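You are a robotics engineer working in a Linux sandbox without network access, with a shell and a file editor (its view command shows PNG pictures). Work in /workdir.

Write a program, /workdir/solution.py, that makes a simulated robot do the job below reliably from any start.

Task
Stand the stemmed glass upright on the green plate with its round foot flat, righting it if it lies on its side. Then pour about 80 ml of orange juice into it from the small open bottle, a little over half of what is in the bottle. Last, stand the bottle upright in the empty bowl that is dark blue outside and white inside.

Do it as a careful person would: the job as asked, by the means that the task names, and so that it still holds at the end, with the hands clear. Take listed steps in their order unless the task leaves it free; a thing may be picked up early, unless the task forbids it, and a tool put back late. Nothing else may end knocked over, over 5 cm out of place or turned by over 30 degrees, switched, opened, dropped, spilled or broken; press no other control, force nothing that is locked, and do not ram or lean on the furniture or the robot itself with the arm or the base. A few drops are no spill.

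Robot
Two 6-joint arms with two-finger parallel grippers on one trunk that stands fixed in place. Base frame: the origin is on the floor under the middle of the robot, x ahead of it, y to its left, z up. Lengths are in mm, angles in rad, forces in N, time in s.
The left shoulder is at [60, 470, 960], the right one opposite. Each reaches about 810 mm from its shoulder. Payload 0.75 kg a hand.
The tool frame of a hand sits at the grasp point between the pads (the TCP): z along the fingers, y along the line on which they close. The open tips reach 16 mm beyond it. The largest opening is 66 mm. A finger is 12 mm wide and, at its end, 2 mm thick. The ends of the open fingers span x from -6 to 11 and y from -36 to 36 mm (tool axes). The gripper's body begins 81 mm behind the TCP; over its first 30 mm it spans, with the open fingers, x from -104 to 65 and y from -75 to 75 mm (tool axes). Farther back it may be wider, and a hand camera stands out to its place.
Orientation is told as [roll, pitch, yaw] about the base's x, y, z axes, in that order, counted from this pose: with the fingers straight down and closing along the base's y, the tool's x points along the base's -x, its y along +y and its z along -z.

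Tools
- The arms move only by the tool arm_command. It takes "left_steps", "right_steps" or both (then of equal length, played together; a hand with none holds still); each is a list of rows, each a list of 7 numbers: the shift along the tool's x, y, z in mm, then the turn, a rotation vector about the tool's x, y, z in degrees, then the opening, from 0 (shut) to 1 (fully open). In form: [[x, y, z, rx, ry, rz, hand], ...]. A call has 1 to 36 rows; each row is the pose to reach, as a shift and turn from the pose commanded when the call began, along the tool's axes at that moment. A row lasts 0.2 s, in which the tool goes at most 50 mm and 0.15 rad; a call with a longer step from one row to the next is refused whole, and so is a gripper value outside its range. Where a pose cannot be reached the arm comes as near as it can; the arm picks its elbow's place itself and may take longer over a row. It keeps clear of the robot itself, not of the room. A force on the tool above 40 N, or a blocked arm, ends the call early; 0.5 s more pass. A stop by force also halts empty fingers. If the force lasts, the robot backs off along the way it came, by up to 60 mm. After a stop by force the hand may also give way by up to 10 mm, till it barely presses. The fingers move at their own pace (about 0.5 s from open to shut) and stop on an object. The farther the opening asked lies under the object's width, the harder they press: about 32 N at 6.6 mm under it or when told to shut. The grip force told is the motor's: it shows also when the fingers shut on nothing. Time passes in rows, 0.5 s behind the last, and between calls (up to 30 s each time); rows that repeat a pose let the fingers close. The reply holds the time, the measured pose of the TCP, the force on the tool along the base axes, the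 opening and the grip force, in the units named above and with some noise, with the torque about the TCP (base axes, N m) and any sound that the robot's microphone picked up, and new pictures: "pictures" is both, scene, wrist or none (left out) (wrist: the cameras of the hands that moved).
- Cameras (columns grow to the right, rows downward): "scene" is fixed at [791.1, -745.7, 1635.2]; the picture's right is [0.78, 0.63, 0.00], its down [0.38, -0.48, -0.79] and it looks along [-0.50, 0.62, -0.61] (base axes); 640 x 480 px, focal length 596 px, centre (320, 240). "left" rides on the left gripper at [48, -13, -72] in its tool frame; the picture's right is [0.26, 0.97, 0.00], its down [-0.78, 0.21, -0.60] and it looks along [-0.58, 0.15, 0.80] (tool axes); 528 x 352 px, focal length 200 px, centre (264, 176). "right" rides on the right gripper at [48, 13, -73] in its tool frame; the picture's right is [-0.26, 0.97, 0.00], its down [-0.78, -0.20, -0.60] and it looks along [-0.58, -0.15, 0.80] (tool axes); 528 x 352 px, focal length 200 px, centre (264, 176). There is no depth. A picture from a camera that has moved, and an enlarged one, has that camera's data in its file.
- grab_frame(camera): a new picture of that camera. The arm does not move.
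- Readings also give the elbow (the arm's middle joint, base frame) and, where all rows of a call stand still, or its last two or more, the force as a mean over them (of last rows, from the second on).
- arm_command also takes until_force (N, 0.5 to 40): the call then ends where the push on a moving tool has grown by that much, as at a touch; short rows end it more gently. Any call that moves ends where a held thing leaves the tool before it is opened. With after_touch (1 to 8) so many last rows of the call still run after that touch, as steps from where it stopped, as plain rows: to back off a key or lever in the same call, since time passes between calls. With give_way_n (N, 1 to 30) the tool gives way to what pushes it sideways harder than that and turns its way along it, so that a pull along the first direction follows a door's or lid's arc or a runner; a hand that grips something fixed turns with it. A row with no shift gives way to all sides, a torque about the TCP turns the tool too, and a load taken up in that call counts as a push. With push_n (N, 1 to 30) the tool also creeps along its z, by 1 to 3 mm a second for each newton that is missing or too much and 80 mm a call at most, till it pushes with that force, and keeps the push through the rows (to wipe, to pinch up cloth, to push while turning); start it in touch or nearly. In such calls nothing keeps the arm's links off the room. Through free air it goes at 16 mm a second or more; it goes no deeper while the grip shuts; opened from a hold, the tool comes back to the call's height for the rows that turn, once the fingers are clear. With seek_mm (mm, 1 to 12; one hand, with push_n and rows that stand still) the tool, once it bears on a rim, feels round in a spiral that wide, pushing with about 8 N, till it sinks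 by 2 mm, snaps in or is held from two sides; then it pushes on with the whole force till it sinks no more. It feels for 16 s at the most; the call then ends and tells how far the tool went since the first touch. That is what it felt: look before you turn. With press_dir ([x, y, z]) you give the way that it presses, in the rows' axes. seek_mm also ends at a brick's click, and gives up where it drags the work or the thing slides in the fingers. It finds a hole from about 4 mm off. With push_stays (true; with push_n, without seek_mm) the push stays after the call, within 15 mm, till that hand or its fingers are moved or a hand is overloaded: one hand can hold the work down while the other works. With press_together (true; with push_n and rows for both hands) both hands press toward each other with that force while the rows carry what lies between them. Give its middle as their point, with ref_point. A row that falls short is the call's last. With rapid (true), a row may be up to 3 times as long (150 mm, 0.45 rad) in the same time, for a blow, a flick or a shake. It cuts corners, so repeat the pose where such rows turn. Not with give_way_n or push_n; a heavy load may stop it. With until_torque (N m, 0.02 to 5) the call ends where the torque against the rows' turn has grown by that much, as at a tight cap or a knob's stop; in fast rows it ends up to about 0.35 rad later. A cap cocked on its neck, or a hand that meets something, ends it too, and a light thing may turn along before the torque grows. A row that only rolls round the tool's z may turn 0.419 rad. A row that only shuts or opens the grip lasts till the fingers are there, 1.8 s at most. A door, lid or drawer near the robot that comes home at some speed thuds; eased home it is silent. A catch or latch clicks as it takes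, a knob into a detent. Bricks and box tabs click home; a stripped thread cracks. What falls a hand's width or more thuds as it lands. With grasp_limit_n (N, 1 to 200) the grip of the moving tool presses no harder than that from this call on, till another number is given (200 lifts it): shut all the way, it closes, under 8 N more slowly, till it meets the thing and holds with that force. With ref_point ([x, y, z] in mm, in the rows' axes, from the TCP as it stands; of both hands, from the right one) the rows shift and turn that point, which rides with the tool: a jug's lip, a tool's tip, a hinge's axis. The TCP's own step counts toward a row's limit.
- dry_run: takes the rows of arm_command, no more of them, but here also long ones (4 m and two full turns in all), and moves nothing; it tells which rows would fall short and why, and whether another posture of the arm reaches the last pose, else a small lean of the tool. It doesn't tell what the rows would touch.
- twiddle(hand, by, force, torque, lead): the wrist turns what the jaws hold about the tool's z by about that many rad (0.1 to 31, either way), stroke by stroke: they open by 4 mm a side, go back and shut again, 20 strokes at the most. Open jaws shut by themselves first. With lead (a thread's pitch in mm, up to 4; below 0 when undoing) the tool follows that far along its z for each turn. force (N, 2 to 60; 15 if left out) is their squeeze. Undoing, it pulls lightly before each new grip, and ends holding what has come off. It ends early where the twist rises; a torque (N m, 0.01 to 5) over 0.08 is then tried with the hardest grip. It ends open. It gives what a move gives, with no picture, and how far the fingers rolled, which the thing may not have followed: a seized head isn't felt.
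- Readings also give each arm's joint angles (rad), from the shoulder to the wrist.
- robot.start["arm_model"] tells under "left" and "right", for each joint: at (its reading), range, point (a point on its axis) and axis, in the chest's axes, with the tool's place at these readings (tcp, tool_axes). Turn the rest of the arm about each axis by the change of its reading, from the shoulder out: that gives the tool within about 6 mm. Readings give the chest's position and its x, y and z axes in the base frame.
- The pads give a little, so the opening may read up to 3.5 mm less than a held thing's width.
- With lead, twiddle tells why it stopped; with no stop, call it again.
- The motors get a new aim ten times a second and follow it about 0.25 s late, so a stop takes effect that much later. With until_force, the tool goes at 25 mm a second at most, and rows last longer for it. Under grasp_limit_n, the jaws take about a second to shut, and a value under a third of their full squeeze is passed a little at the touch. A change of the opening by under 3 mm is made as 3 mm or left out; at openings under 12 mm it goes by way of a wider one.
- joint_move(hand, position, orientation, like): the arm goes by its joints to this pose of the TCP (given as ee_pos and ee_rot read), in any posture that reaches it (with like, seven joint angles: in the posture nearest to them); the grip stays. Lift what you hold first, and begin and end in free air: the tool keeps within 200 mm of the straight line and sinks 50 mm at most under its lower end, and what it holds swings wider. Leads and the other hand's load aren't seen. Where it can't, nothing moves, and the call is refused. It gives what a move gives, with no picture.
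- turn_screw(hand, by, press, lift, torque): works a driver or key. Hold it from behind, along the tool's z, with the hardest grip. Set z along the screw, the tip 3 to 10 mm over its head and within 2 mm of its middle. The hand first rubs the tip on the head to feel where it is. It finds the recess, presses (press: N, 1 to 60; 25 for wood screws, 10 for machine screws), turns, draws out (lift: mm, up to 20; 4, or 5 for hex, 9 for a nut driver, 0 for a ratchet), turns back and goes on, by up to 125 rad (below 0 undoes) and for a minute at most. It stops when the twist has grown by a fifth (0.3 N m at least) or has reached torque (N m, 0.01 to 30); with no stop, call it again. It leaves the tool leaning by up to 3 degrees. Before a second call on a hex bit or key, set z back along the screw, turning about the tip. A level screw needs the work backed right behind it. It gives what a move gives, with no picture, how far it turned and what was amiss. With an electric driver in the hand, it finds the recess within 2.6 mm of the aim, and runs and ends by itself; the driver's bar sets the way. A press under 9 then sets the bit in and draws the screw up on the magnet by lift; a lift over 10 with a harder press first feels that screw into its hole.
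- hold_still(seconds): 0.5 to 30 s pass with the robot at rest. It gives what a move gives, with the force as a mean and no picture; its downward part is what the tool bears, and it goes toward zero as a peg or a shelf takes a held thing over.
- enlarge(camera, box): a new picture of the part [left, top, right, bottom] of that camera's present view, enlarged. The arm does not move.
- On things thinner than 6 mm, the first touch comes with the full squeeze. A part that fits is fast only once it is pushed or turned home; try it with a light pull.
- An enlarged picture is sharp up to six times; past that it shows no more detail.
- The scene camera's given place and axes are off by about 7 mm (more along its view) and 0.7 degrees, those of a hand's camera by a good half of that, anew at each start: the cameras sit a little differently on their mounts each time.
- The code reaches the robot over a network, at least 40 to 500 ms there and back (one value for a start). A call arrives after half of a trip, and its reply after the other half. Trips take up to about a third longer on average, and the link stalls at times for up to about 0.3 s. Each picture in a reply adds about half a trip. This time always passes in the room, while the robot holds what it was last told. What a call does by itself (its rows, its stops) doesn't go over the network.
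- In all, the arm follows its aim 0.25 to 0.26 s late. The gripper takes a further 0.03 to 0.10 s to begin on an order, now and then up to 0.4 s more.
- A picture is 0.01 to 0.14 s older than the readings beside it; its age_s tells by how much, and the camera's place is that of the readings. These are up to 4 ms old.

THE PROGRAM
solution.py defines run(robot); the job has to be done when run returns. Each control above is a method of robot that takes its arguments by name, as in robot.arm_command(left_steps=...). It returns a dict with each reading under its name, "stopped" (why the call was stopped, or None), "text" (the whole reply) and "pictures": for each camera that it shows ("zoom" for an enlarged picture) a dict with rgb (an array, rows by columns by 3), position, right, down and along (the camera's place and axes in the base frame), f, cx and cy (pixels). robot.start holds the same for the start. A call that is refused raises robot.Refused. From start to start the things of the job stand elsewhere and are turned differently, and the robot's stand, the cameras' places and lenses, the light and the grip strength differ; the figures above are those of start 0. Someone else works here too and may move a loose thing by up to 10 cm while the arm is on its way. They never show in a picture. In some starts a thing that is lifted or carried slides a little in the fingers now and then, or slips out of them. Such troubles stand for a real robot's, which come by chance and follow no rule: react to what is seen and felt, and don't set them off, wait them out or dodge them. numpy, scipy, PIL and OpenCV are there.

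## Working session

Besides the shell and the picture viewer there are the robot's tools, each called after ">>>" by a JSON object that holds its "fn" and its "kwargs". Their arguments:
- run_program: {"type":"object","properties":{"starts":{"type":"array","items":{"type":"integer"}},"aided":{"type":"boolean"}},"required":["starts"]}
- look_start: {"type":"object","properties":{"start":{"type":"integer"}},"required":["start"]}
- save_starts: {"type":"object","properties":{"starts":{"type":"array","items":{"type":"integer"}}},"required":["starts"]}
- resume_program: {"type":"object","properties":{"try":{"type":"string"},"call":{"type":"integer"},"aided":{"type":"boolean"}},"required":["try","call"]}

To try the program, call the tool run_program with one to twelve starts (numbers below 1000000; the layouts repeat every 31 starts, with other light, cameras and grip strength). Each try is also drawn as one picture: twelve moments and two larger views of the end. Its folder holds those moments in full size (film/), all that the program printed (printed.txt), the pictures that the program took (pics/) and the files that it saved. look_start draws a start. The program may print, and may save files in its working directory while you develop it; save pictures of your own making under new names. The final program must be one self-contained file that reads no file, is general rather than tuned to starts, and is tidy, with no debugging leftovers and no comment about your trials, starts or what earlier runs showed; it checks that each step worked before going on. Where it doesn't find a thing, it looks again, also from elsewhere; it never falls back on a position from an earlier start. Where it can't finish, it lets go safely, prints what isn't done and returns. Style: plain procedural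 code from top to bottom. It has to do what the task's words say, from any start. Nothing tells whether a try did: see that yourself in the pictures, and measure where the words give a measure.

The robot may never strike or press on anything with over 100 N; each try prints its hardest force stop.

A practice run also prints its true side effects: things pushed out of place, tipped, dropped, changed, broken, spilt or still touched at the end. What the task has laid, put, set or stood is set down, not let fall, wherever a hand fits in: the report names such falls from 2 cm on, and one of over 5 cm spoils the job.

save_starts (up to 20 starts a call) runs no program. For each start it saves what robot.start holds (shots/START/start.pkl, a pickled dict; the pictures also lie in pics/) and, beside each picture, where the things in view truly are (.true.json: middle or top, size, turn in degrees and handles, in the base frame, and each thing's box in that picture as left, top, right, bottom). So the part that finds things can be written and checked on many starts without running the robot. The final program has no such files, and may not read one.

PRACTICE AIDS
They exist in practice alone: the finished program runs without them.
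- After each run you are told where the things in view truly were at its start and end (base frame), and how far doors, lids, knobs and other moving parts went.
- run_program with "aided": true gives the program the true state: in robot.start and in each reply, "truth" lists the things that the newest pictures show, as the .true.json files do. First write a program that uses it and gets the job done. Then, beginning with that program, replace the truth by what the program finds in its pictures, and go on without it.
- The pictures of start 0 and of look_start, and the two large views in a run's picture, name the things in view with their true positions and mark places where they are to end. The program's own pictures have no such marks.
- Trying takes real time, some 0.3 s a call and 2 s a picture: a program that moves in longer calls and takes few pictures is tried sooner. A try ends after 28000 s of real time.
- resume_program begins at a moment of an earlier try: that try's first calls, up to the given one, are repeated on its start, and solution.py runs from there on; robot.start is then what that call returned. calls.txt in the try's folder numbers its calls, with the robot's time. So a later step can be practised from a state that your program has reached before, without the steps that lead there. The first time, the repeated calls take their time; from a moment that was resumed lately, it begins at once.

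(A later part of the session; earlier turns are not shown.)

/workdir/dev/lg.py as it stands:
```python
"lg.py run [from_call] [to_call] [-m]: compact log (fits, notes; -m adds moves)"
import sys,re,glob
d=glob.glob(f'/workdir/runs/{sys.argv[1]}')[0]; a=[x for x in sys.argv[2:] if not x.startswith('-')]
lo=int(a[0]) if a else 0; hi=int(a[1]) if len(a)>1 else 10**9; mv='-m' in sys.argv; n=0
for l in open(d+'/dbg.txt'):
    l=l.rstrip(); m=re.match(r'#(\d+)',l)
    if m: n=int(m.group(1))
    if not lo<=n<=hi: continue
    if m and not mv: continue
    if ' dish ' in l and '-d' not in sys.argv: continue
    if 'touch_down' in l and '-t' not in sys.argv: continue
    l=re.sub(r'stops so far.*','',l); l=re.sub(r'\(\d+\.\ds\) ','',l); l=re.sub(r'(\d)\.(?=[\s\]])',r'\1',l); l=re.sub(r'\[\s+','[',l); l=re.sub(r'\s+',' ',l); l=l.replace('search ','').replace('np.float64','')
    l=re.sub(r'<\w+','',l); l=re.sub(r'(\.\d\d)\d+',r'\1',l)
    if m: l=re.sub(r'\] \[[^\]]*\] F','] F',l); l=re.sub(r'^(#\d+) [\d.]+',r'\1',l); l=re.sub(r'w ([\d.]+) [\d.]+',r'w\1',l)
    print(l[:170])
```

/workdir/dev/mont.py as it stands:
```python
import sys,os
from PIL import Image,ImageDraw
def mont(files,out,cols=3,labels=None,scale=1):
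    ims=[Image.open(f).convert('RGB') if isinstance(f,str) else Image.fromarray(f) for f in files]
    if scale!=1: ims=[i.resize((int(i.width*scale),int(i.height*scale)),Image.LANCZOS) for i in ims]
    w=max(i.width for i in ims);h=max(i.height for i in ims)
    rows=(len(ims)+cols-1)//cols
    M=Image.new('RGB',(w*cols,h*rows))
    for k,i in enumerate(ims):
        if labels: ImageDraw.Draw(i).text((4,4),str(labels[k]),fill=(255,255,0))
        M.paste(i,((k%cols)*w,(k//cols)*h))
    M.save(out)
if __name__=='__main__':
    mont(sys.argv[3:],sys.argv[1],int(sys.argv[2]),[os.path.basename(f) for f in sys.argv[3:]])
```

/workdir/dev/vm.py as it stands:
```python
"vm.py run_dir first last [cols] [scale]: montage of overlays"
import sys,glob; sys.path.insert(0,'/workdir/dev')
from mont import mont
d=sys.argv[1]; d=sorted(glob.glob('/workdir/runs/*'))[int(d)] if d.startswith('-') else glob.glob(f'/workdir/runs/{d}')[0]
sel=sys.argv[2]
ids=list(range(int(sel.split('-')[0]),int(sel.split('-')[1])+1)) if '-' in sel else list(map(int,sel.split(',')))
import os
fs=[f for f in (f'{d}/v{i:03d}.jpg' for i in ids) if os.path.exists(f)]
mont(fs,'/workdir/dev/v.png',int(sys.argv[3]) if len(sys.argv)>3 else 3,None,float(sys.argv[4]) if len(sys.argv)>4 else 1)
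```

```bash
cd /workdir && cat src/b_vision.py; cat dev/tail.py; cat dev/from.py
```

```text
# ---------------------------------------------------------------- pictures

def axes_of(picture):
    return np.column_stack([picture["right"], picture["down"], picture["along"]])


def camera_of(picture):
    return np.array(picture["position"], float), axes_of(picture)


def seen_from(picture, camera):
    """The same picture with another pose of its camera."""
    return dict(picture, position=camera[0], right=camera[1][:, 0], down=camera[1][:, 1], along=camera[1][:, 2])


def sight_axes(picture, point):
    """The level way along the line of sight to a point, the one across it, and the vertical."""
    return yawed(azimuth_of(point - picture["position"]))


def project(picture, points):
    local = (points - picture["position"]) @ axes_of(picture)
    return local[..., :2] / np.maximum(local[..., 2:], 1.0) * picture["f"] + [picture["cx"] - 0.5, picture["cy"] - 0.5]


def pixels_per_mm(picture, point):
    return picture["f"] / max((point - picture["position"]) @ picture["along"], 1.0)


def in_picture(picture, pixels, margin=2):
    rows, columns = picture["rgb"].shape[:2]
    return (pixels >= margin).all(-1) & (pixels < [columns - margin, rows - margin]).all(-1)


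def sample(image, pixels):
    grid = pixels.reshape(len(pixels), -1, 2).astype(np.float32)
    values = cv2.remap(image, grid, None, cv2.INTER_LINEAR, borderMode=cv2.BORDER_REPLICATE)
    return values.reshape(pixels.shape[:-1] + (-1,))


def log_colours(picture, blur=0.8):
    return np.log(cv2.GaussianBlur(picture["rgb"].astype(np.float32), (0, 0), blur) + 10)


def ramp(values, low, high):
    return np.clip((values - low) / (high - low), 0, 1)


def orangeness(picture):
    """How much each pixel looks like juice. Below the horizon it has to outdo the wooden counter."""
    red, green, blue = cv2.split(log_colours(picture))
    rows, columns = np.indices(red.shape)
    rays = unit(np.dstack([columns - picture["cx"], rows - picture["cy"], np.full(red.shape, picture["f"])]))
    below = ramp(rays @ axes_of(picture)[2], -0.1, -0.3).astype(np.float32)
    hue = ramp(red - green, 0.1 + 0.1 * below, 0.25 + 0.15 * below) * ramp(red - green, 1.25, 1.05)
    return ramp(red - blue, 0.4, 0.65 + 0.95 * below) * hue * ramp(red, 4.15, 4.45)


def greenness(picture):
    red, green, blue = cv2.split(log_colours(picture))
    return ramp(green - red, -0.12, -0.04) * ramp(2 * green - red - blue, 0.04, 0.14) * ramp(green, 3.7, 4.1)


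def whiteness(picture):
    red, green, blue = cv2.split(log_colours(picture))
    return ramp(np.abs(red - blue), 0.6, 0.4) * ramp(2 * green - red - blue, 0.3, 0.2) * ramp(blue, 4.3, 4.8)


# ---------------------------------------------------------------- outlines
# An outline takes the camera's place and the vertical (both in the thing's frame) and the juice
# level. It gives points, their tangents, and how far each point rises with the level.

def ring(radius, height, count):
    a = np.linspace(0, 2 * np.pi, count, endpoint=False)
    out = np.column_stack([np.cos(a), np.sin(a), np.zeros(count)])
    return out * radius + UP * height, np.cross(UP, out), np.zeros(count)


def flanks(eye, low, high, count):
    """The two lines along which a round wall is seen from the side; low and high: radius, height."""
    aside = np.degrees(np.arccos(min(low[0] / max(np.hypot(*eye[:2]), 1e-6), 1.0)))
    points = [heading(azimuth_of(eye) + sign * aside) * radius + UP * z
              for sign in (-1, 1) for radius, z in np.linspace(low, high, count)]
    return np.array(points), np.tile(UP, (2 * count, 1)), np.zeros(2 * count)


def joined(*parts):
    return tuple(np.concatenate(field) for field in zip(*parts))


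def glass_parts(eye):
    foot, base, rim = GLASS_RINGS
    return ring(*foot, 48), flanks(eye, *STEM, 14), ring(*base, 60), joined(ring(*rim, 60), flanks(eye, *GLASS_WALL, 6))


def glass_outline(eye, up, level):
    return joined(*glass_parts(eye))


def juice_section(count):
    a = np.linspace(0, 2 * np.pi, count, endpoint=False)
    ray = np.column_stack([np.cos(a), np.sin(a), np.zeros(count)])
    points = JUICE_HALF_WIDTH * ray / (np.abs(ray) ** JUICE_POWER).sum(1, keepdims=True) ** (1 / JUICE_POWER)
    return points, unit(np.sign(ray) * np.abs(ray) ** (JUICE_POWER - 1))


def bottle_section():
    a, b = BOTTLE_HALF_WIDTH, BOTTLE_HALF_WIDTH - BOTTLE_CHAMFER
    side = np.array([(a, y, 0) for y in np.linspace(-b, b, 12)] + [((a + b) / 2, (a + b) / 2, 0)])
    out = np.array([(1, 0, 0)] * 12 + [unit((1, 1, 0))])
    quarters = [yawed(k * 90).T for k in range(4)]
    return np.vstack([side @ q for q in quarters]), np.vstack([out @ q for q in quarters])


def column(eye, section, normals, bevel, tops, rises):
    """What shows of an upright column: its flanks, its top edge, and both edges of the bevel at its base.

    bevel: how far the floor is set in, its height, and the height at which the wall begins.
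    """
    inset, low, high = bevel
    floor, knee, top = section - inset * normals + UP * low, section + UP * high, section + np.outer(tops, UP)
    wall_shows = ((eye - section) * normals).sum(1) > 0
    bevel_shows = ((eye - knee) * (normals * (high - low) - UP * inset)).sum(1) > 0
    from_below = low - eye[2] > 0.05 * np.hypot(*eye[:2])
    edges = ((floor, bevel_shows | (from_below & ~wall_shows), 0.0), (knee, wall_shows, 0.0),
             (top, wall_shows | (eye[2] > tops.mean() + 15), rises))
    parts = [(edge[shows], unit(np.roll(edge, -1, 0) - np.roll(edge, 1, 0))[shows], np.full(shows.sum(), rise))
             for edge, shows, rise in edges]
    aside = np.cross(section - eye, eye)[:, 2] / np.linalg.norm((section - eye)[:, :2], axis=1)
    for i in (aside.argmin(), aside.argmax()):
        parts.append((np.linspace(knee[i], top[i], 20)[2:-2], np.tile(UP, (16, 1)), np.zeros(16)))
    return joined(*parts)


def bottle_outline(eye, up, level):
    """The bottle, about upright, with its juice. From low down its body hides its neck."""
    (wall, wall_normals), (juice, juice_normals) = bottle_section(), juice_section(88)
    neck = [ring(*BOTTLE_NECK, 30), ring(*BOTTLE_MOUTH, 30)] if eye[2] > BOTTLE_HEIGHT / 2 else []
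    return joined(column(eye, wall, wall_normals, (0, 2, 2), np.full(len(wall), BOTTLE_SHOULDER), 0.0),
                  column(eye, juice, juice_normals, JUICE_BEVEL, level - juice @ up / up[2], 1.0), *neck)


def fingers_outline(eye, up, level):
    """The ends of the open fingers as their hand's camera sees them, in the tool's frame."""
    parts = []
    for corners in (FINGER_END, FINGER_END * [1, -1, 1]):
        for a, b, count in zip(corners, corners[1:], (16, 8, 16)):
            parts.append((np.linspace(a, b, count + 2)[1:-1], np.tile(unit(b - a), (count, 1)), np.zeros(count)))
    return joined(*parts)


def traced(picture, outline, pose, level):
    """An outline as a picture would show it: points (base frame), pixels, normals, rise."""
    position, axes = pose
    points, tangents, rise = outline((picture["position"] - position) @ axes, axes[2], level)
    points = position + points @ axes.T
    pixels = project(picture, points)
    along = project(picture, points + 0.1 * tangents @ axes.T) - pixels
    normals = unit(along[:, ::-1] * [-1, 1] + 1e-9)
    seen = in_picture(picture, pixels)
    return points[seen], pixels[seen], normals[seen], rise[seen], len(seen)


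def edge_profiles(image, pixels, normals, reach):
    """The image's values and the strength of edges along an outline, at whole pixels to both sides of it."""
    across = np.arange(-reach - 3, reach + 4)[None, :, None, None] * normals[:, None, None]
    along = np.arange(-3, 4, 1.5)[None, None, :, None] * (normals[:, ::-1] * [-1, 1])[:, None, None]
    values = sample(image, pixels[:, None, None] + across + along).mean(2)
    energy = (np.diff(values, axis=1) ** 2).mean(2)
    weights = (0.07, 0.17, 0.26, 0.26, 0.17, 0.07)
    return values[:, 3:-3], np.sqrt(sum(w * energy[:, k:k + 2 * reach + 1] for k, w in enumerate(weights)))


def fit_outline(picture, image, outline, pose, spread, reach, level=0.0, faint=0.02):
    """Moves a thing till its outline lies on the image's edges.

    Gives pose, level and the share of the outline that has an edge under it.
    """
    position, axes = pose
    sight = sight_axes(picture, position)
    ways = block_diag(sight, sight, 1)
    weight = ways / (np.array(spread, float) * [1, 1, 1, *np.radians([1, 1, 1]), 1]) ** 2 @ ways.T
    pivot = outline(UP * 1e3 + 500, UP, level)[0].mean(0) * UP
    strayed = np.zeros(7)
    scale = pixels_per_mm(picture, position + axes @ pivot)
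    for width in np.geomspace(max(reach * scale, 2.5), 1.5, 14):
        points, pixels, normals, rise, _ = traced(picture, outline, (position, axes), level)
        if len(points) < 12:
            return (position, axes), level, 0.0
        span = int(2 * width) + 1
        offsets = np.arange(-span, span + 1)
        strength = edge_profiles(image, pixels, normals, span)[1]
        peaks = (strength[:, 1:-1] >= strength[:, :-2]) & (strength[:, 1:-1] > strength[:, 2:])
        merit = np.pad(peaks, ((0, 0), (1, 1))) * strength ** 2 / (strength ** 2 + faint ** 2)
        best = np.clip((merit * np.exp(-0.5 * (offsets / width) ** 2)).argmax(1), 1, 2 * span - 1)
        index = np.arange(len(points))
        before, peak, after = (strength[index, best + k] for k in (-1, 0, 1))
        miss = offsets[best] + np.clip(0.5 * (before - after) / np.minimum(before - 2 * peak + after, -1e-9), -1, 1)
        centre = position + axes @ pivot
        slope = np.column_stack([((project(picture, points + 0.01 * e) - pixels) * normals).sum(1) * 100 for e in np.eye(3)])
        jacobian = np.column_stack([slope, np.cross(points - centre, slope), slope @ axes[:, 2] * rise])
        step = np.zeros(7)
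        for softness in (1.0, 0.5, 0.35):
            trust = merit[index, best] / (1 + ((miss - jacobian @ step) / (softness * width + 0.3)) ** 2)
            trust /= (0.5 * width + 0.5) ** 2
            step = np.linalg.solve(jacobian.T * trust @ jacobian + weight, jacobian.T * trust @ miss - weight @ strayed)
        strayed += step
        axes = turn(step[3:6]) @ axes
        position = centre + step[:3] - axes @ pivot
        level += step[6]
    count = traced(picture, outline, (position, axes), level)[4]
    return (position, axes), level, (merit[index, best] * np.exp(-0.5 * (miss / 1.2) ** 2)).sum() / count


# ---------------------------------------------------------------- finding things

def true_mount(picture, tool):
    """A hand camera's pose on its tool, put right by where it shows the ends of the open fingers."""
    mount = compose(inverse(tool), camera_of(picture))
    red = log_colours(picture)[..., 0]
    darkness = ramp(red - np.percentile(red, 20), 0.7, 0.4).astype(np.float32)
    spread = (4, 4, 4, 0.1, 0.1, 0.1, 1)
    fingers, _, match = fit_outline(seen_from(picture, mount), darkness, fingers_outline, UNMOVED, spread, 8, faint=0.08)
    return compose(inverse(fingers), mount) if match > 0.55 else mount


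def edge_directions(picture, blur):
    """Per pixel, the direction across the edges near it, as a vector at the doubled angle.

    What a pixel shares with its wider surroundings, such as the grain of wood, is taken out.
    """
    image = log_colours(picture)
    image -= cv2.GaussianBlur(image, (0, 0), 3)
    gx, gy = (cv2.Sobel(image, cv2.CV_32F, a, 1 - a, scale=1 / 8) for a in (1, 0))
    xx, yy, xy = (cv2.GaussianBlur(v.mean(2), (0, 0), 1.2) for v in (gx * gx, gy * gy, gx * gy))
    field = np.dstack([xx - yy, 2 * xy]) / (xx + yy + 3 * np.median(xx + yy))[..., None]
    return cv2.GaussianBlur(field, (0, 0), blur) - cv2.GaussianBlur(field, (0, 0), 4 * blur)


def offsets_within(radius, step, lifts=(0,)):
    steps = np.arange(-(radius // step), radius // step + 1) * step
    return np.array([(x, y, z) for x in steps for y in steps for z in lifts if np.hypot(x, y) <= radius])


def sample_shifted(picture, image, points, offsets):
    """An image's values at points (base frame), for each of many offsets of them."""
    camera = axes_of(picture)
    local = ((points - picture["position"]) @ camera).astype(np.float32) + (offsets @ camera).astype(np.float32)[:, None]
    pixels = local[..., :2] / np.maximum(local[..., 2:], 1) * np.float32(picture["f"])
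    pixels += np.float32([picture["cx"] - 0.5, picture["cy"] - 0.5])
    return np.concatenate([cv2.remap(image, pixels[i:i + 30000], None, cv2.INTER_LINEAR) for i in range(0, len(pixels), 30000)])


def likeliest(guesses, offsets, grain, score, count):
    """Of all guesses (pose, level) at all offsets, those that score best and differ from each other."""
    found = []
    for pose, level in guesses:
        scores = score(pose, level)
        for _ in range(max(2, count // len(guesses))):
            best = scores.argmax()
            found.append((scores[best], (pose[0] + offsets[best], pose[1]), level))
            scores[np.linalg.norm(offsets - offsets[best], axis=1) < 3 * grain] = -np.inf
    return [f[1:] for f in sorted(found, key=lambda f: -f[0])[:count]]


def edge_agreement(picture, field, outline, pose, level, offsets):
    """How well the picture's edges run along an outline, at each offset."""
    points, tangents, _ = outline((picture["position"] - pose[0]) @ pose[1], pose[1][2], level)
    points, tangents = pose[0] + points[::2] @ pose[1].T, tangents[::2] @ pose[1].T
    along = project(picture, points + 0.1 * tangents) - project(picture, points)
    doubled = 2 * np.arctan2(along[:, 0], -along[:, 1])
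    values = sample_shifted(picture, field, points, offsets)
    return (values[..., 0] @ np.cos(doubled) + values[..., 1] @ np.sin(doubled)) / len(points)


def glass_match(picture, image, pose):
    """How clearly the glass shows at a pose, by its three weakest parts.

    Its edges stand out from what lies beside them, and it looks much the same on both their sides.
    """
    matches = []
    for part in glass_parts((picture["position"] - pose[0]) @ pose[1]):
        _, pixels, normals, _, count = traced(picture, lambda *_: part, pose, 0)
        if len(pixels) == 0:
            matches.append(0.0)
            continue
        values, strength = edge_profiles(image, pixels, normals, 14)
        beside = (strength[:, :10] + strength[:, -10:]).mean(1) / 2 + 0.005
        step = np.sqrt(((values[:, 7:11] - values[:, -11:-7]).mean(1) ** 2).mean(1))
        standing_out = np.clip(np.log(strength[:, 13:16].max(1) / beside + 1e-6) / 0.8, -0.25, 1)
        matches.append((standing_out * ramp(step, 0.4, 0.2)).sum() / count)
    return np.mean(sorted(matches)[:3])


def search_glass(picture, guesses, offsets, grain, spread):
    """Pose, level and match of the glass's best fit, among guesses laid at all offsets."""
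    field = edge_directions(picture, max(grain / 2 * pixels_per_mm(picture, guesses[0][0][0]), 0.8))
    starts = likeliest(guesses, offsets, grain, lambda p, l: edge_agreement(picture, field, glass_outline, p, l, offsets), 16)
    image = log_colours(picture)
    fits = [fit_outline(picture, image, glass_outline, pose, spread, grain, level)[:2] for pose, level in starts]
    return max(((pose, level, glass_match(picture, image, pose)) for pose, level in fits), key=lambda fit: fit[2])


def juice_contrast(picture, colour, pose, level, offsets, margin):
    """How much more orange it is within the juice's silhouette than around it, at each offset."""
    section = juice_section(40)[0]
    body = pose[0] + np.vstack([section + UP * JUICE_BEVEL[1], section + UP * level]) @ pose[1].T
    hull = body[cv2.convexHull(project(picture, body).astype(np.float32), returnPoints=False)[:, 0]]
    hull = np.vstack([hull, hull[:1]])
    way = np.concatenate([[0], np.cumsum(np.linalg.norm(np.diff(project(picture, hull), axis=0), axis=1))])
    edge = np.column_stack([np.interp(np.linspace(0, way[-1], 48, endpoint=False), way, c) for c in hull.T])
    outward = unit(np.cross(np.roll(edge, -1, 0) - np.roll(edge, 1, 0), edge - picture["position"]))
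    outward *= np.sign(((edge - edge.mean(0)) * outward).sum())
    inside = np.vstack([edge - margin * outward, (edge[::4] + edge.mean(0)) / 2])
    means = [sample_shifted(picture, colour, points, offsets).mean(1) for points in (inside, edge + margin * outward)]
    return means[0] - means[1]


def search_bottle(picture, guesses, offsets, grain, spread):
    """Pose, level and match of the bottle's best fit, among guesses laid at all offsets."""
    blur = max(grain / 2 * pixels_per_mm(picture, guesses[0][0][0]), 0.8)
    image, colour, field = log_colours(picture), orangeness(picture), edge_directions(picture, blur)
    blurred = cv2.GaussianBlur(colour, (0, 0), blur)

    def score(pose, level):
        edges = edge_agreement(picture, field, bottle_outline, pose, level, offsets)
        return juice_contrast(picture, blurred, pose, level, offsets, grain) + 1.5 * edges

    fits = []
    for pose, level in likeliest(guesses, offsets, grain, score, 10):
        pose, level, match = fit_outline(picture, image, bottle_outline, pose, spread, grain, level, 0.03)
        fits.append((pose, level, match + juice_contrast(picture, colour, pose, level, np.zeros((1, 3)), 3)[0] / 2))
    return max(fits, key=lambda fit: fit[2])


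def dish_contrast(picture, colour, radius, centres):
    """How much more of a colour there is in a level disc than around it, for each of many centres."""
    inside = np.vstack([ring(radius * share, 0, count)[0] for share, count in ((0.25, 6), (0.55, 12), (0.85, 18))])
    means = [sample_shifted(picture, colour, centres[0] + points, centres - centres[0]).mean(1)
             for points in (inside, ring(radius * 1.25, 0, 24)[0])]
    return means[0] - means[1]


def find_dish(picture, dish, around, within, slack):
    """Pose of the plate or the bowl within some mm of a place, or None. slack: the camera's error in degrees."""
    def outline(*_):
        return ring(*dish.rim, 120)

    (radius, height), colour, image = dish.rim, dish.colour(picture), log_colours(picture)
    standing = (np.array([around[0], around[1], COUNTER]), np.eye(3))
    wide, near = offsets_within(within, radius / 8), offsets_within(36, 4, range(-24, 25, 8))
    spots = likeliest([(standing, 0)], wide, radius / 3, lambda p, _: dish_contrast(picture, colour, radius, p[0] + UP * height + wide), 4)
    best, most = None, 0.0
    for spot, _ in spots:
        if dish_contrast(picture, colour, radius, spot[0][None] + UP * height)[0] < 0.2:
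            continue
        field = edge_directions(picture, max(2 * pixels_per_mm(picture, spot[0]), 0.8))
        starts = likeliest([(spot, 0)], near, 4, lambda p, l: edge_agreement(picture, field, outline, p, l, near), 4)
        for start, reach in [(spot, 18)] + [(start, 6) for start, _ in starts]:
            pose, _, match = fit_outline(picture, image, outline, start, (25, 25, 20, slack, slack, 1, 1), reach, faint=0.05)
            contrast = dish_contrast(picture, colour, radius, pose[0][None] + pose[1][:, 2] * height)[0]
            if contrast > 0.2 and match > 0.45 and contrast * match ** 3 > most:
                best, most = pose, contrast * match ** 3
    return best


# The dishes: their colour inside, radius and height of the rim, height of the floor.
PLATE = SimpleNamespace(name="plate", colour=greenness, rim=(100.0, 19.0), floor=6.0)
BOWL = SimpleNamespace(name="bowl", colour=whiteness, rim=(75.0, 67.0), floor=8.0)

# What is carried: its width in the fingers, its search, the least match that is believed, the spread of its fit.
GLASS = SimpleNamespace(name="glass", height=GLASS_HEIGHT, width=2 * STEM[0][0], search=search_glass, match=0.14, spread=ANY_POSE)
BOTTLE = SimpleNamespace(name="bottle", height=BOTTLE_HEIGHT, width=2 * BOTTLE_HALF_WIDTH, search=search_bottle, match=0.42, spread=SIDE_ON)

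# ======================================================= DEV TAIL
import pickle, time, traceback, sys
np.set_printoptions(precision=1, suppress=True, linewidth=220)
_D = SimpleNamespace(log=[], out=None, n=0, truth={}, depth=0, t=0.0, rig=None, calls=0)
def note(*a):
    _print(*a, file=_D.out); _D.out.flush()
def _caller(skip=('follow','take_reply','look','call','wrapped','glide','travel','<lambda>','<listcomp>','search_glass','search_bottle','see_thing','look_at','find_dish','find','survey','see_dish','bottle_standing')):
    f = sys._getframe(1); names=[]
    while f and f.f_code.co_name != 'run':
        if f.f_code.co_name not in skip and not f.f_code.co_name.startswith('_'): names.append(f.f_code.co_name)
        f = f.f_back
    return '<'.join(names[:2])
_REPLAY, _FROM = {}, None
class _Proxy:
    def __init__(s, robot):
        s._r = robot; s.start = robot.start; s.Refused = robot.Refused; s.calls=0
        if _FROM:
            old = [e for e in pickle.load(open('/workdir/runs/%s/log.pkl' % _FROM[0], 'rb')) if e[0] != 'fit'][:_FROM[1] + 1]
            s.start = old[0][2]
            for _, kw, r in [e for i, e in enumerate(old) if i and i not in _FROM[2:]]:
                _REPLAY.setdefault((kw['_name'], kw.get('camera') or kw.get('hand') or ([k for k in kw if k.endswith('steps')] or [''])[0]), []).append(r)
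        _D.log.append(('start', {}, s.start)); s._truth(s.start)
    def _truth(s, r):
        for t in r.get('truth') or []: _D.truth[t['name']] = t
    def __getattr__(s, name):
        def call(**kw):
            key = (name, kw.get('camera') or kw.get('hand') or ([k for k in kw if k.endswith('steps')] or [''])[0])
            q = _REPLAY.get(key)
            try: r = q.pop(0) if q else getattr(s._r, name)(**kw)
            except s._r.Refused as e:
                note('REFUSED', name, e); raise
            s.calls += 1; _D.calls = s.calls
            _D.log.append((_caller(), dict(kw, _name=name), r)); s._truth(r)
            _D.t = r.get('time', _D.t)
            if name == 'hold_still' and kw['seconds'] == 3 and _D.truth: _tipped()
            return r
        return call
_take_reply = take_reply
def take_reply(rig, hand, reply, aim):
    _D.rig = rig
    p, R = hand_pose(reply, hand)
    note('#%d %.1f %s %s at' % (rig.robot.calls, reply['time'], _caller(), hand[0]), p, 'err', p - aim[0], np.degrees(turn_of(R @ aim[1].T)), 'F', np.array(reply[hand + '_contact_force']).round(),
         'w', reply[hand + '_grip_width'], reply[hand + '_gripper_force'], 'q4,5 %.2f %.2f' % tuple(reply[hand + '_joint angles'][4:6]), reply['stopped'] or '',
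         ' | '.join(l for l in reply['text'].split('\n') if not l.startswith(('left_', 'right_', 'time', 'chest')) and 'joints allow' not in l))
    _take_reply(rig, hand, reply, aim)
def _draw(c, items, text):
    im = c['rgb'].copy()
    for (o, pose, lev), col in zip(items, [(0, 255, 255), (255, 0, 255)]):
        for u in traced(c, o, pose, lev)[1]: cv2.circle(im, (int(round(u[0] * 8)), int(round(u[1] * 8))), 7, col, -1, cv2.LINE_AA, 3)
    _D.n += 1
    cv2.putText(im, '%d %s' % (_D.n, text), (5, im.shape[0] - 8), 0, .5, (255, 255, 0), 1, cv2.LINE_AA)
    cv2.imwrite('v%03d.jpg' % _D.n, im[..., ::-1], [1, 88])
def _off(outline, pose):
    name, h = {'gl': ('coupe glass', 77), 'bo': ('juice bottle', 64), 'pl': ('side plate', 10)}[outline.__name__[:2]]
    if outline.__name__.startswith('bowl'): name, h = 'cereal bowl', 34
    t = _D.truth.get(name)
    return '' if t is None else 'off %s' % (pose[0] + pose[1][:, 2] * h - t['centre']).round()
def _say(tag, picture, outline, pose, level, match, t0, args):
    z = pose[1][:, 2]
    _draw(picture, [(outline, pose, level)], '%s %s %.2f' % (_caller(), outline.__name__[:-8], match))
    note('   v%d %s %s %s' % (_D.n, _caller(), tag, outline.__name__[:-8]), pose[0], 'tilt %.1f az %.0f yaw %.1f level %.1f m %.2f (%.1fs)' % (angle(z, UP), azimuth_of(z), azimuth_of(pose[1][:, 0]) % 90, level, match, time.process_time() - t0), _off(outline, pose))
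    _D.log.append(('fit', dict(truth=dict(_D.truth), call=_D.calls, v=_D.n, tag=tag, who=_caller(), outline=outline.__name__, picture=picture, args=args), dict(pose=pose, level=level, match=match)))
def _wrap(fn, outline):
    def wrapped(picture, *a, **k):
        t0 = time.process_time(); r = fn(picture, *a, **k)
        _say('search', picture, outline, *r, t0, a)
        return r
    return wrapped
search_glass, search_bottle = _wrap(search_glass, glass_outline), _wrap(search_bottle, bottle_outline)
GLASS.search, BOTTLE.search = search_glass, search_bottle
_find_dish = find_dish
def find_dish(picture, dish, *a, **k):
    t0 = time.process_time(); r = _find_dish(picture, dish, *a, **k)
    def outline(*_): return ring(*dish.rim, 120)
    outline.__name__ = dish.name + '_outline'
    if r is None:
        _draw(picture, [], 'no dish'); note('   v%d %s no %s' % (_D.n, _caller(), dish.name))
        _D.log.append(('fit', dict(v=_D.n, tag='dish', who=_caller(), outline=outline.__name__, picture=picture, args=a), None))
    else: _say('dish', picture, outline, r, 0, 0, t0, a)
    return r
def _tipped():
    rig = _D.rig
    _draw(look(rig, 'scene', rig.place['plate'] + UP * 150, 130), [], 'tipped')
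    b, g = _D.truth.get('juice bottle'), _D.truth.get('coupe glass')
    note('   TIPPED v%d read %.1f true %s' % (_D.n, roll(rig), b.get('tilt')), 'mouth-glass', (np.array(b['centre']) + 64 * held_pose(rig)[1][:, 2] - g['centre'] - UP * 77) @ yawed(azimuth_of(rig.aim['right'][1][:, 2])))
_measure_juice = measure_juice
def _held(rig):
    return 'tcp in thing %s dip %.1f' % (-rig.held[0] @ rig.held[1], angle(rig.held[1][:, 2], UP) - 90)
def measure_juice(rig, *a):
    r = _measure_juice(rig, *a)
    note('   POURED %.1f level %.1f full %.1f' % (poured(rig), rig.level, rig.full), _held(rig))
    return r
_note_slide = note_slide
def note_slide(rig):
    b = _held(rig); r = _note_slide(rig); p = compose(inverse(hand_pose(rig.reading, 'right')), _D.log[-1][2]['pose'])
    note('   SLIDE', r, b, '-> seen', -p[0] @ p[1], 'dip %.1f' % (angle(p[1][:, 2], UP) - 90))
    return r
def _t(name):
    t = _D.truth.get(name) or {}
    return '%s tilt %s' % (t.get('centre'), t.get('tilt'))
def _peek(rig, tag, name):
    _draw(look(rig, 'scene', np.array(_D.truth[name]['centre']), 130), [], tag)
    note('   %s v%d' % (tag, _D.n), name, _t(name), 'plate', _t('side plate'), 'bowl', _t('cereal bowl'))
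_set_grip = set_grip
def set_grip(rig, hand, opening):
    name = 'coupe glass' if rig.step == 0 else 'juice bottle'
    if _D.truth: _peek(rig, 'OPEN', name)
    _set_grip(rig, hand, opening)
    if _D.truth: _peek(rig, 'SHUT', name)
_touch_down = touch_down
def touch_down(rig, hand, height):
    name = 'coupe glass' if rig.thing is GLASS else 'juice bottle'
    if _D.truth: _peek(rig, 'ABOVE', name)
    _touch_down(rig, hand, height)
    if _D.truth: _peek(rig, 'DOWN', name)
    note('   touch %.1f' % (hand_pose(rig.reading, hand)[0][2] - height), 'aim', rig.aim[hand][0] - hand_pose(rig.reading, hand)[0])
def _final_level(rig):
    t = _D.truth['juice bottle']; c = np.array(t['centre']); pic = look(rig, 'scene', c, 80); c = np.array(_D.truth['juice bottle']['centre'])
    g = [((c - UP * 64, yawed(t['yaw'])), l) for l in (22, 28, 34, 40)]
    p, l, m = search_bottle(pic, g, offsets_within(40, 3, range(-30, 31, 6)), 3, (20, 20, 20, 3, FIXED if t.get('tilt', 0) < 2 else 3, 3, 5))
    note('   FINAL level %.1f -> %.1f ml (own %.1f) m %.2f' % (l, (rig.full - l) * ML_PER_MM, poured(rig), m), _t('juice bottle'), _t('cereal bowl'))
_stand_in = stand_in
def stand_in(rig, dish, lean=0.0):
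    note('   HELD', rig.thing.name, _held(rig), 'lean %.1f' % np.degrees(lean))
    _stand_in(rig, dish, lean)
TRIES = 4
_print = print
def print(*a, **k):
    _print(*a, **k)
    if 'file' not in k: note('!!', *a)
_run = run
def run(robot):
    _D.out = open('dbg.txt', 'w')
    try:
        _run(_Proxy(robot))
        if _D.truth and _D.rig.level < _D.rig.full - 9: _final_level(_D.rig)
    except Exception:
        note(traceback.format_exc()); print(traceback.format_exc().strip().split('\n')[-1])
    pickle.dump(_D.log, open('log.pkl', 'wb'))
    _D.out.close()
_FROM = ('034_start19', 19, 2, 3, 4)
def serve_juice(rig): pass
def stand_bottle(rig): pass
```

```bash
cd /workdir && python dev/lg.py 037_start23 125 170 -m -t; ls runs/037_start23 | head -50
```

```text
#128 settle r at [435.8 -169.3 1104.9] err [-0.8 -1.7 -11.1] F [-9 -8 -2] w47.6 q4,5 0.01 -0.48
#129 settle r at [438.4 -163.8 1102.9] err [-2.5 -1 -11.5] F [-11 -7 -2] w47.6 q4,5 -0.01 -0.48
#130 tip r at [439.8 -163.3 1104.3] err [-1.1 -0.5 -10.1] F [-8 -5 -2] w47.6 q4,5 -0.00 -0.49
#131 tip r at [440 -162.1 1105.6] err [-0.9 0.7 -8.8] F [-6 -2 -2] w47.6 q4,5 -0.01 -0.49
#132 tip r at [440.9 -162.9 1105.4] err [-0 -0.1 -9 ] F [-2 -1 2] w47.6 q4,5 0.01 -0.49
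 TIPPED v51 read 82.8 true 78 mouth-glass [5.9 4.4 55.3]
#135 tip r at [440.5 -162.3 1105 ] err [-0.4 0.5 -9.4] F [-5 -2 -1] w47.6 q4,5 -0.01 -0.49
#136 pour r at [383.6 -212.2 1099.2] err [3.8 1.9 -12.6] F [13 8 -4] w47.6 q4,5 0.01 -0.47
 v52 measure_juice bottle [393.8 -208.5 1053.9] tilt 10.9 az -158 yaw 42.6 level 61.1 m 0.75 off [14 -8 2]
 POURED 18.9 level 61.1 full 71.0 tcp in thing [2.5 0 38.7] dip 8.7
 v53 note_slide bottle [387.7 -208.9 1055.8] tilt 14.6 az -138 yaw 37.2 level 63.9 m 0.94 off [7 -15 3]
 SLIDE True tcp in thing [2.5 0 38.7] dip 8.7 -> seen [5.4 0.8 43 ] dip 18.0
 v55 steer bottle [393.8 -206.1 1053 ] tilt 14.0 az -139 yaw 32.7 level 61.6 m 0.69 off [14 -11 0]
#142 settle r at [387.9 -218.7 1106.8] err [0.9 2.3 -8.8] F [5 5 3] w47.6 q4,5 -0.01 -0.51
#143 settle r at [389.3 -220.6 1107.2] err [-0.4 0.9 -4.1] F [-1 -1 3] w47.6 q4,5 -0.01 -0.51
#144 settle r at [390.2 -219.7 1104.5] err [-0.8 0.4 -2.2] F [-0 0 5] w47.6 q4,5 -0.01 -0.52
 v57 steer bottle [402.9 -214.7 1056.7] tilt 17.0 az -141 yaw 38.0 level 62.5 m 0.70 off [13 -15 -1]
 v58 measure_juice bottle [402.7 -215 1056.1] tilt 16.9 az -140 yaw 38.7 level 62.5 m 0.70 off [14 -15 -2]
 POURED 16.3 level 62.5 full 71.0 tcp in thing [5.4 0 43 ] dip 18.0
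 v59 note_slide bottle [396.1 -215.5 1061.1] tilt 16.8 az -143 yaw 37.7 level 60.6 m 0.87 off [6 -15 3]
 SLIDE False tcp in thing [5.4 0 43 ] dip 18.0 -> seen [5.3 0.5 43 ] dip 17.9
#151 settle r at [452.1 -168.2 1098.1] err [-0.6 -2.3 -9.3] F [-10 -10 -3] w47.6 q4,5 0.01 -0.50
#152 settle r at [451.8 -164.7 1101.4] err [-0.4 -1.8 -12.4] F [-8 -7 -4] w47.6 q4,5 0.00 -0.49
#153 tip r at [447.7 -163.7 1136.5] err [-4.5 -0.8 22.7] F [-7 -3 20] w47.6 q4,5 -0.01 -0.51
#154 tip r at [447.2 -162.8 1138.6] err [-5 0.1 24.8] F [-8 -3 23] w47.6 q4,5 -0.02 -0.51
#155 tip r at [445.5 -161.4 1140.6] err [-6.7 1.5 26.8] F [-7 -2 22] w47.2 q4,5 0.00 -0.50
 TIPPED v61 read 91.9 true 87 mouth-glass [30.1 3.4 70.1]
#158 tip r at [451.8 -162.1 1108.8] err [-0.4 0.8 -5 ] F [-1 0 4] w47.2 q4,5 -0.01 -0.49
#159 pour r at [393.4 -217 1094.2] err [2.4 3.1 -12.5] F [10 10 -4] w47.2 q4,5 -0.00 -0.52
 v62 measure_juice bottle [405 -209.3 1049.2] tilt 15.9 az -140 yaw 39.6 level 30.8 m 0.64 off [14 -12 -0]
 POURED 77.2 level 30.8 full 71.0 tcp in thing [5.4 0 43 ] dip 18.0
 v63 note_slide bottle [398.9 -213.9 1051.2] tilt 15.5 az -143 yaw 37.7 level 30.3 m 0.87 off [7 -15 2]
 SLIDE False tcp in thing [5.4 0 43 ] dip 18.0 -> seen [5.2 0.6 43 ] dip 18.1
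#163 move_joints l at [232.2 298.3 1166.9] err [2.2 -1.7 -3.1] F [7 -4 10] w65.5 q4,5 0.00 1.43
#164 pour r at [393.5 -217.6 1147.7] err [2.5 2.5 -19 ] F [2 2 -11] w47.2 q4,5 -0.03 -0.29
#166 move_joints r at [202.6 62.9 1083.3] err [2.1 -2.5 -9.7] F [-5 -13 -2] w47.2 q4,5 -1.51 -0.25
 v65 note_slide bottle [201.8 57.2 1041.4] tilt 1.4 az 89 yaw 83.8 level 30.0 m 0.91 off [8 -5 3]
 SLIDE False tcp in thing [5.4 0 43 ] dip 18.0 -> seen [5.5 0.9 43.1] dip 17.5
#169 move_joints l at [210.7 142.4 1221.4] err [2.1 1.9 -6.2] F [-6 8 -13] w65.5 q4,5 0.44 1.45
 v66 pass_bottle bottle [202.8 54.6 1039.9] tilt 4.9 az 174 yaw 1.8 level 30.8 m 0.78 off [3 -9 2]
calls.txt
dbg.txt
film
film.png
log.pkl
pics
printed.txt
solution.py
v001.jpg
v002.jpg
v003.jpg
v004.jpg
v005.jpg
v006.jpg
v007.jpg
v008.jpg
v009.jpg
v010.jpg
v011.jpg
v012.jpg
v013.jpg
v014.jpg
v015.jpg
v016.jpg
v017.jpg
v018.jpg
v019.jpg
v020.jpg
v021.jpg
v022.jpg
v023.jpg
v024.jpg
v025.jpg
v026.jpg
v027.jpg
v028.jpg
v029.jpg
v030.jpg
v031.jpg
v032.jpg
v033.jpg
v034.jpg
v035.jpg
v036.jpg
v037.jpg
v038.jpg
v039.jpg
v040.jpg
v041.jpg
v042.jpg
```

```bash
cd /workdir && python dev/vm.py 037_start23 51,61 2 1.0; grep -h TIPPED runs/03[3-7]*/dbg.txt | wc -l; grep -H TIPPED runs/03[5-7]*/dbg.txt | awk '{print $1,$5,$7,$9,$10,$11,$12}' | head -100
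```

```text
44
runs/037_start21/dbg.txt: 73.9 72 [ 4.3 8.2 70.8]
runs/037_start21/dbg.txt: 83.0 81 [ 1.9 8.2 54.8]
runs/037_start21/dbg.txt: 88.1 86 [ 2.4 7.1 47.1]
runs/037_start21/dbg.txt: 89.6 88 [ 1.5 8.4 44.5]
runs/037_start22/dbg.txt: 73.6 76 [-1.4 3.1 66. ]
runs/037_start22/dbg.txt: 81.6 84 [ 0.4 1. 53.3]
runs/037_start22/dbg.txt: 84.9 87 [-0.7 -0. 47.6] 
runs/037_start22/dbg.txt: 86.1 88 [-0.6 -0.1 46.3] 
runs/037_start23/dbg.txt: 73.7 69 [ 5.5 5.7 67.1]
runs/037_start23/dbg.txt: 82.8 78 [ 5.9 4.4 55.3]
runs/037_start23/dbg.txt: 91.9 87 [30.1 3.4 70.1] 
runs/037_start26/dbg.txt: 73.2 68 [-3.6 7.4 66.6] 
runs/037_start26/dbg.txt: 82.6 77 [-5.7 3.1 52.5] 
runs/037_start26/dbg.txt: 90.0 84 [-7.7 4. 41.3] 
runs/037_start26/dbg.txt: 92.8 87 [-7.2 2.7 37.1] 
runs/037_start27/dbg.txt: 73.9 75 [ 2.7 5. 67.6]
runs/037_start27/dbg.txt: 82.0 83 [ 4.1 3.7 52.8]
runs/037_start27/dbg.txt: 86.0 87 [ 3.5 4.1 47.4]
runs/037_start27/dbg.txt: 86.5 87 [ 2.9 2.6 46.8]
runs/037_start28/dbg.txt: 72.7 74 [-3.5 -4.1 65.2] 
runs/037_start28/dbg.txt: 81.2 83 [-3. -6.3 53.1] 
runs/037_start28/dbg.txt: 84.7 87 [-6.8 -4.2 50. ]
runs/037_start29/dbg.txt: 73.7 73 [ 1.6 3.6 68.
runs/037_start29/dbg.txt: 83.1 82 [ 1.1 0.1 55.8]
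runs/037_start29/dbg.txt: 87.4 86 [-0.3 -1. 48. ]
runs/037_start29/dbg.txt: 88.9 88 [ 1.6 2.8 44.6]
runs/037_start30/dbg.txt: 72.8 76 [ 1.1 10.4 69.
runs/037_start30/dbg.txt: 81.3 85 [-0.3 6.2 54.7] 
runs/037_start30/dbg.txt: 83.5 87 [ 2.3 4.5 47.5]
```

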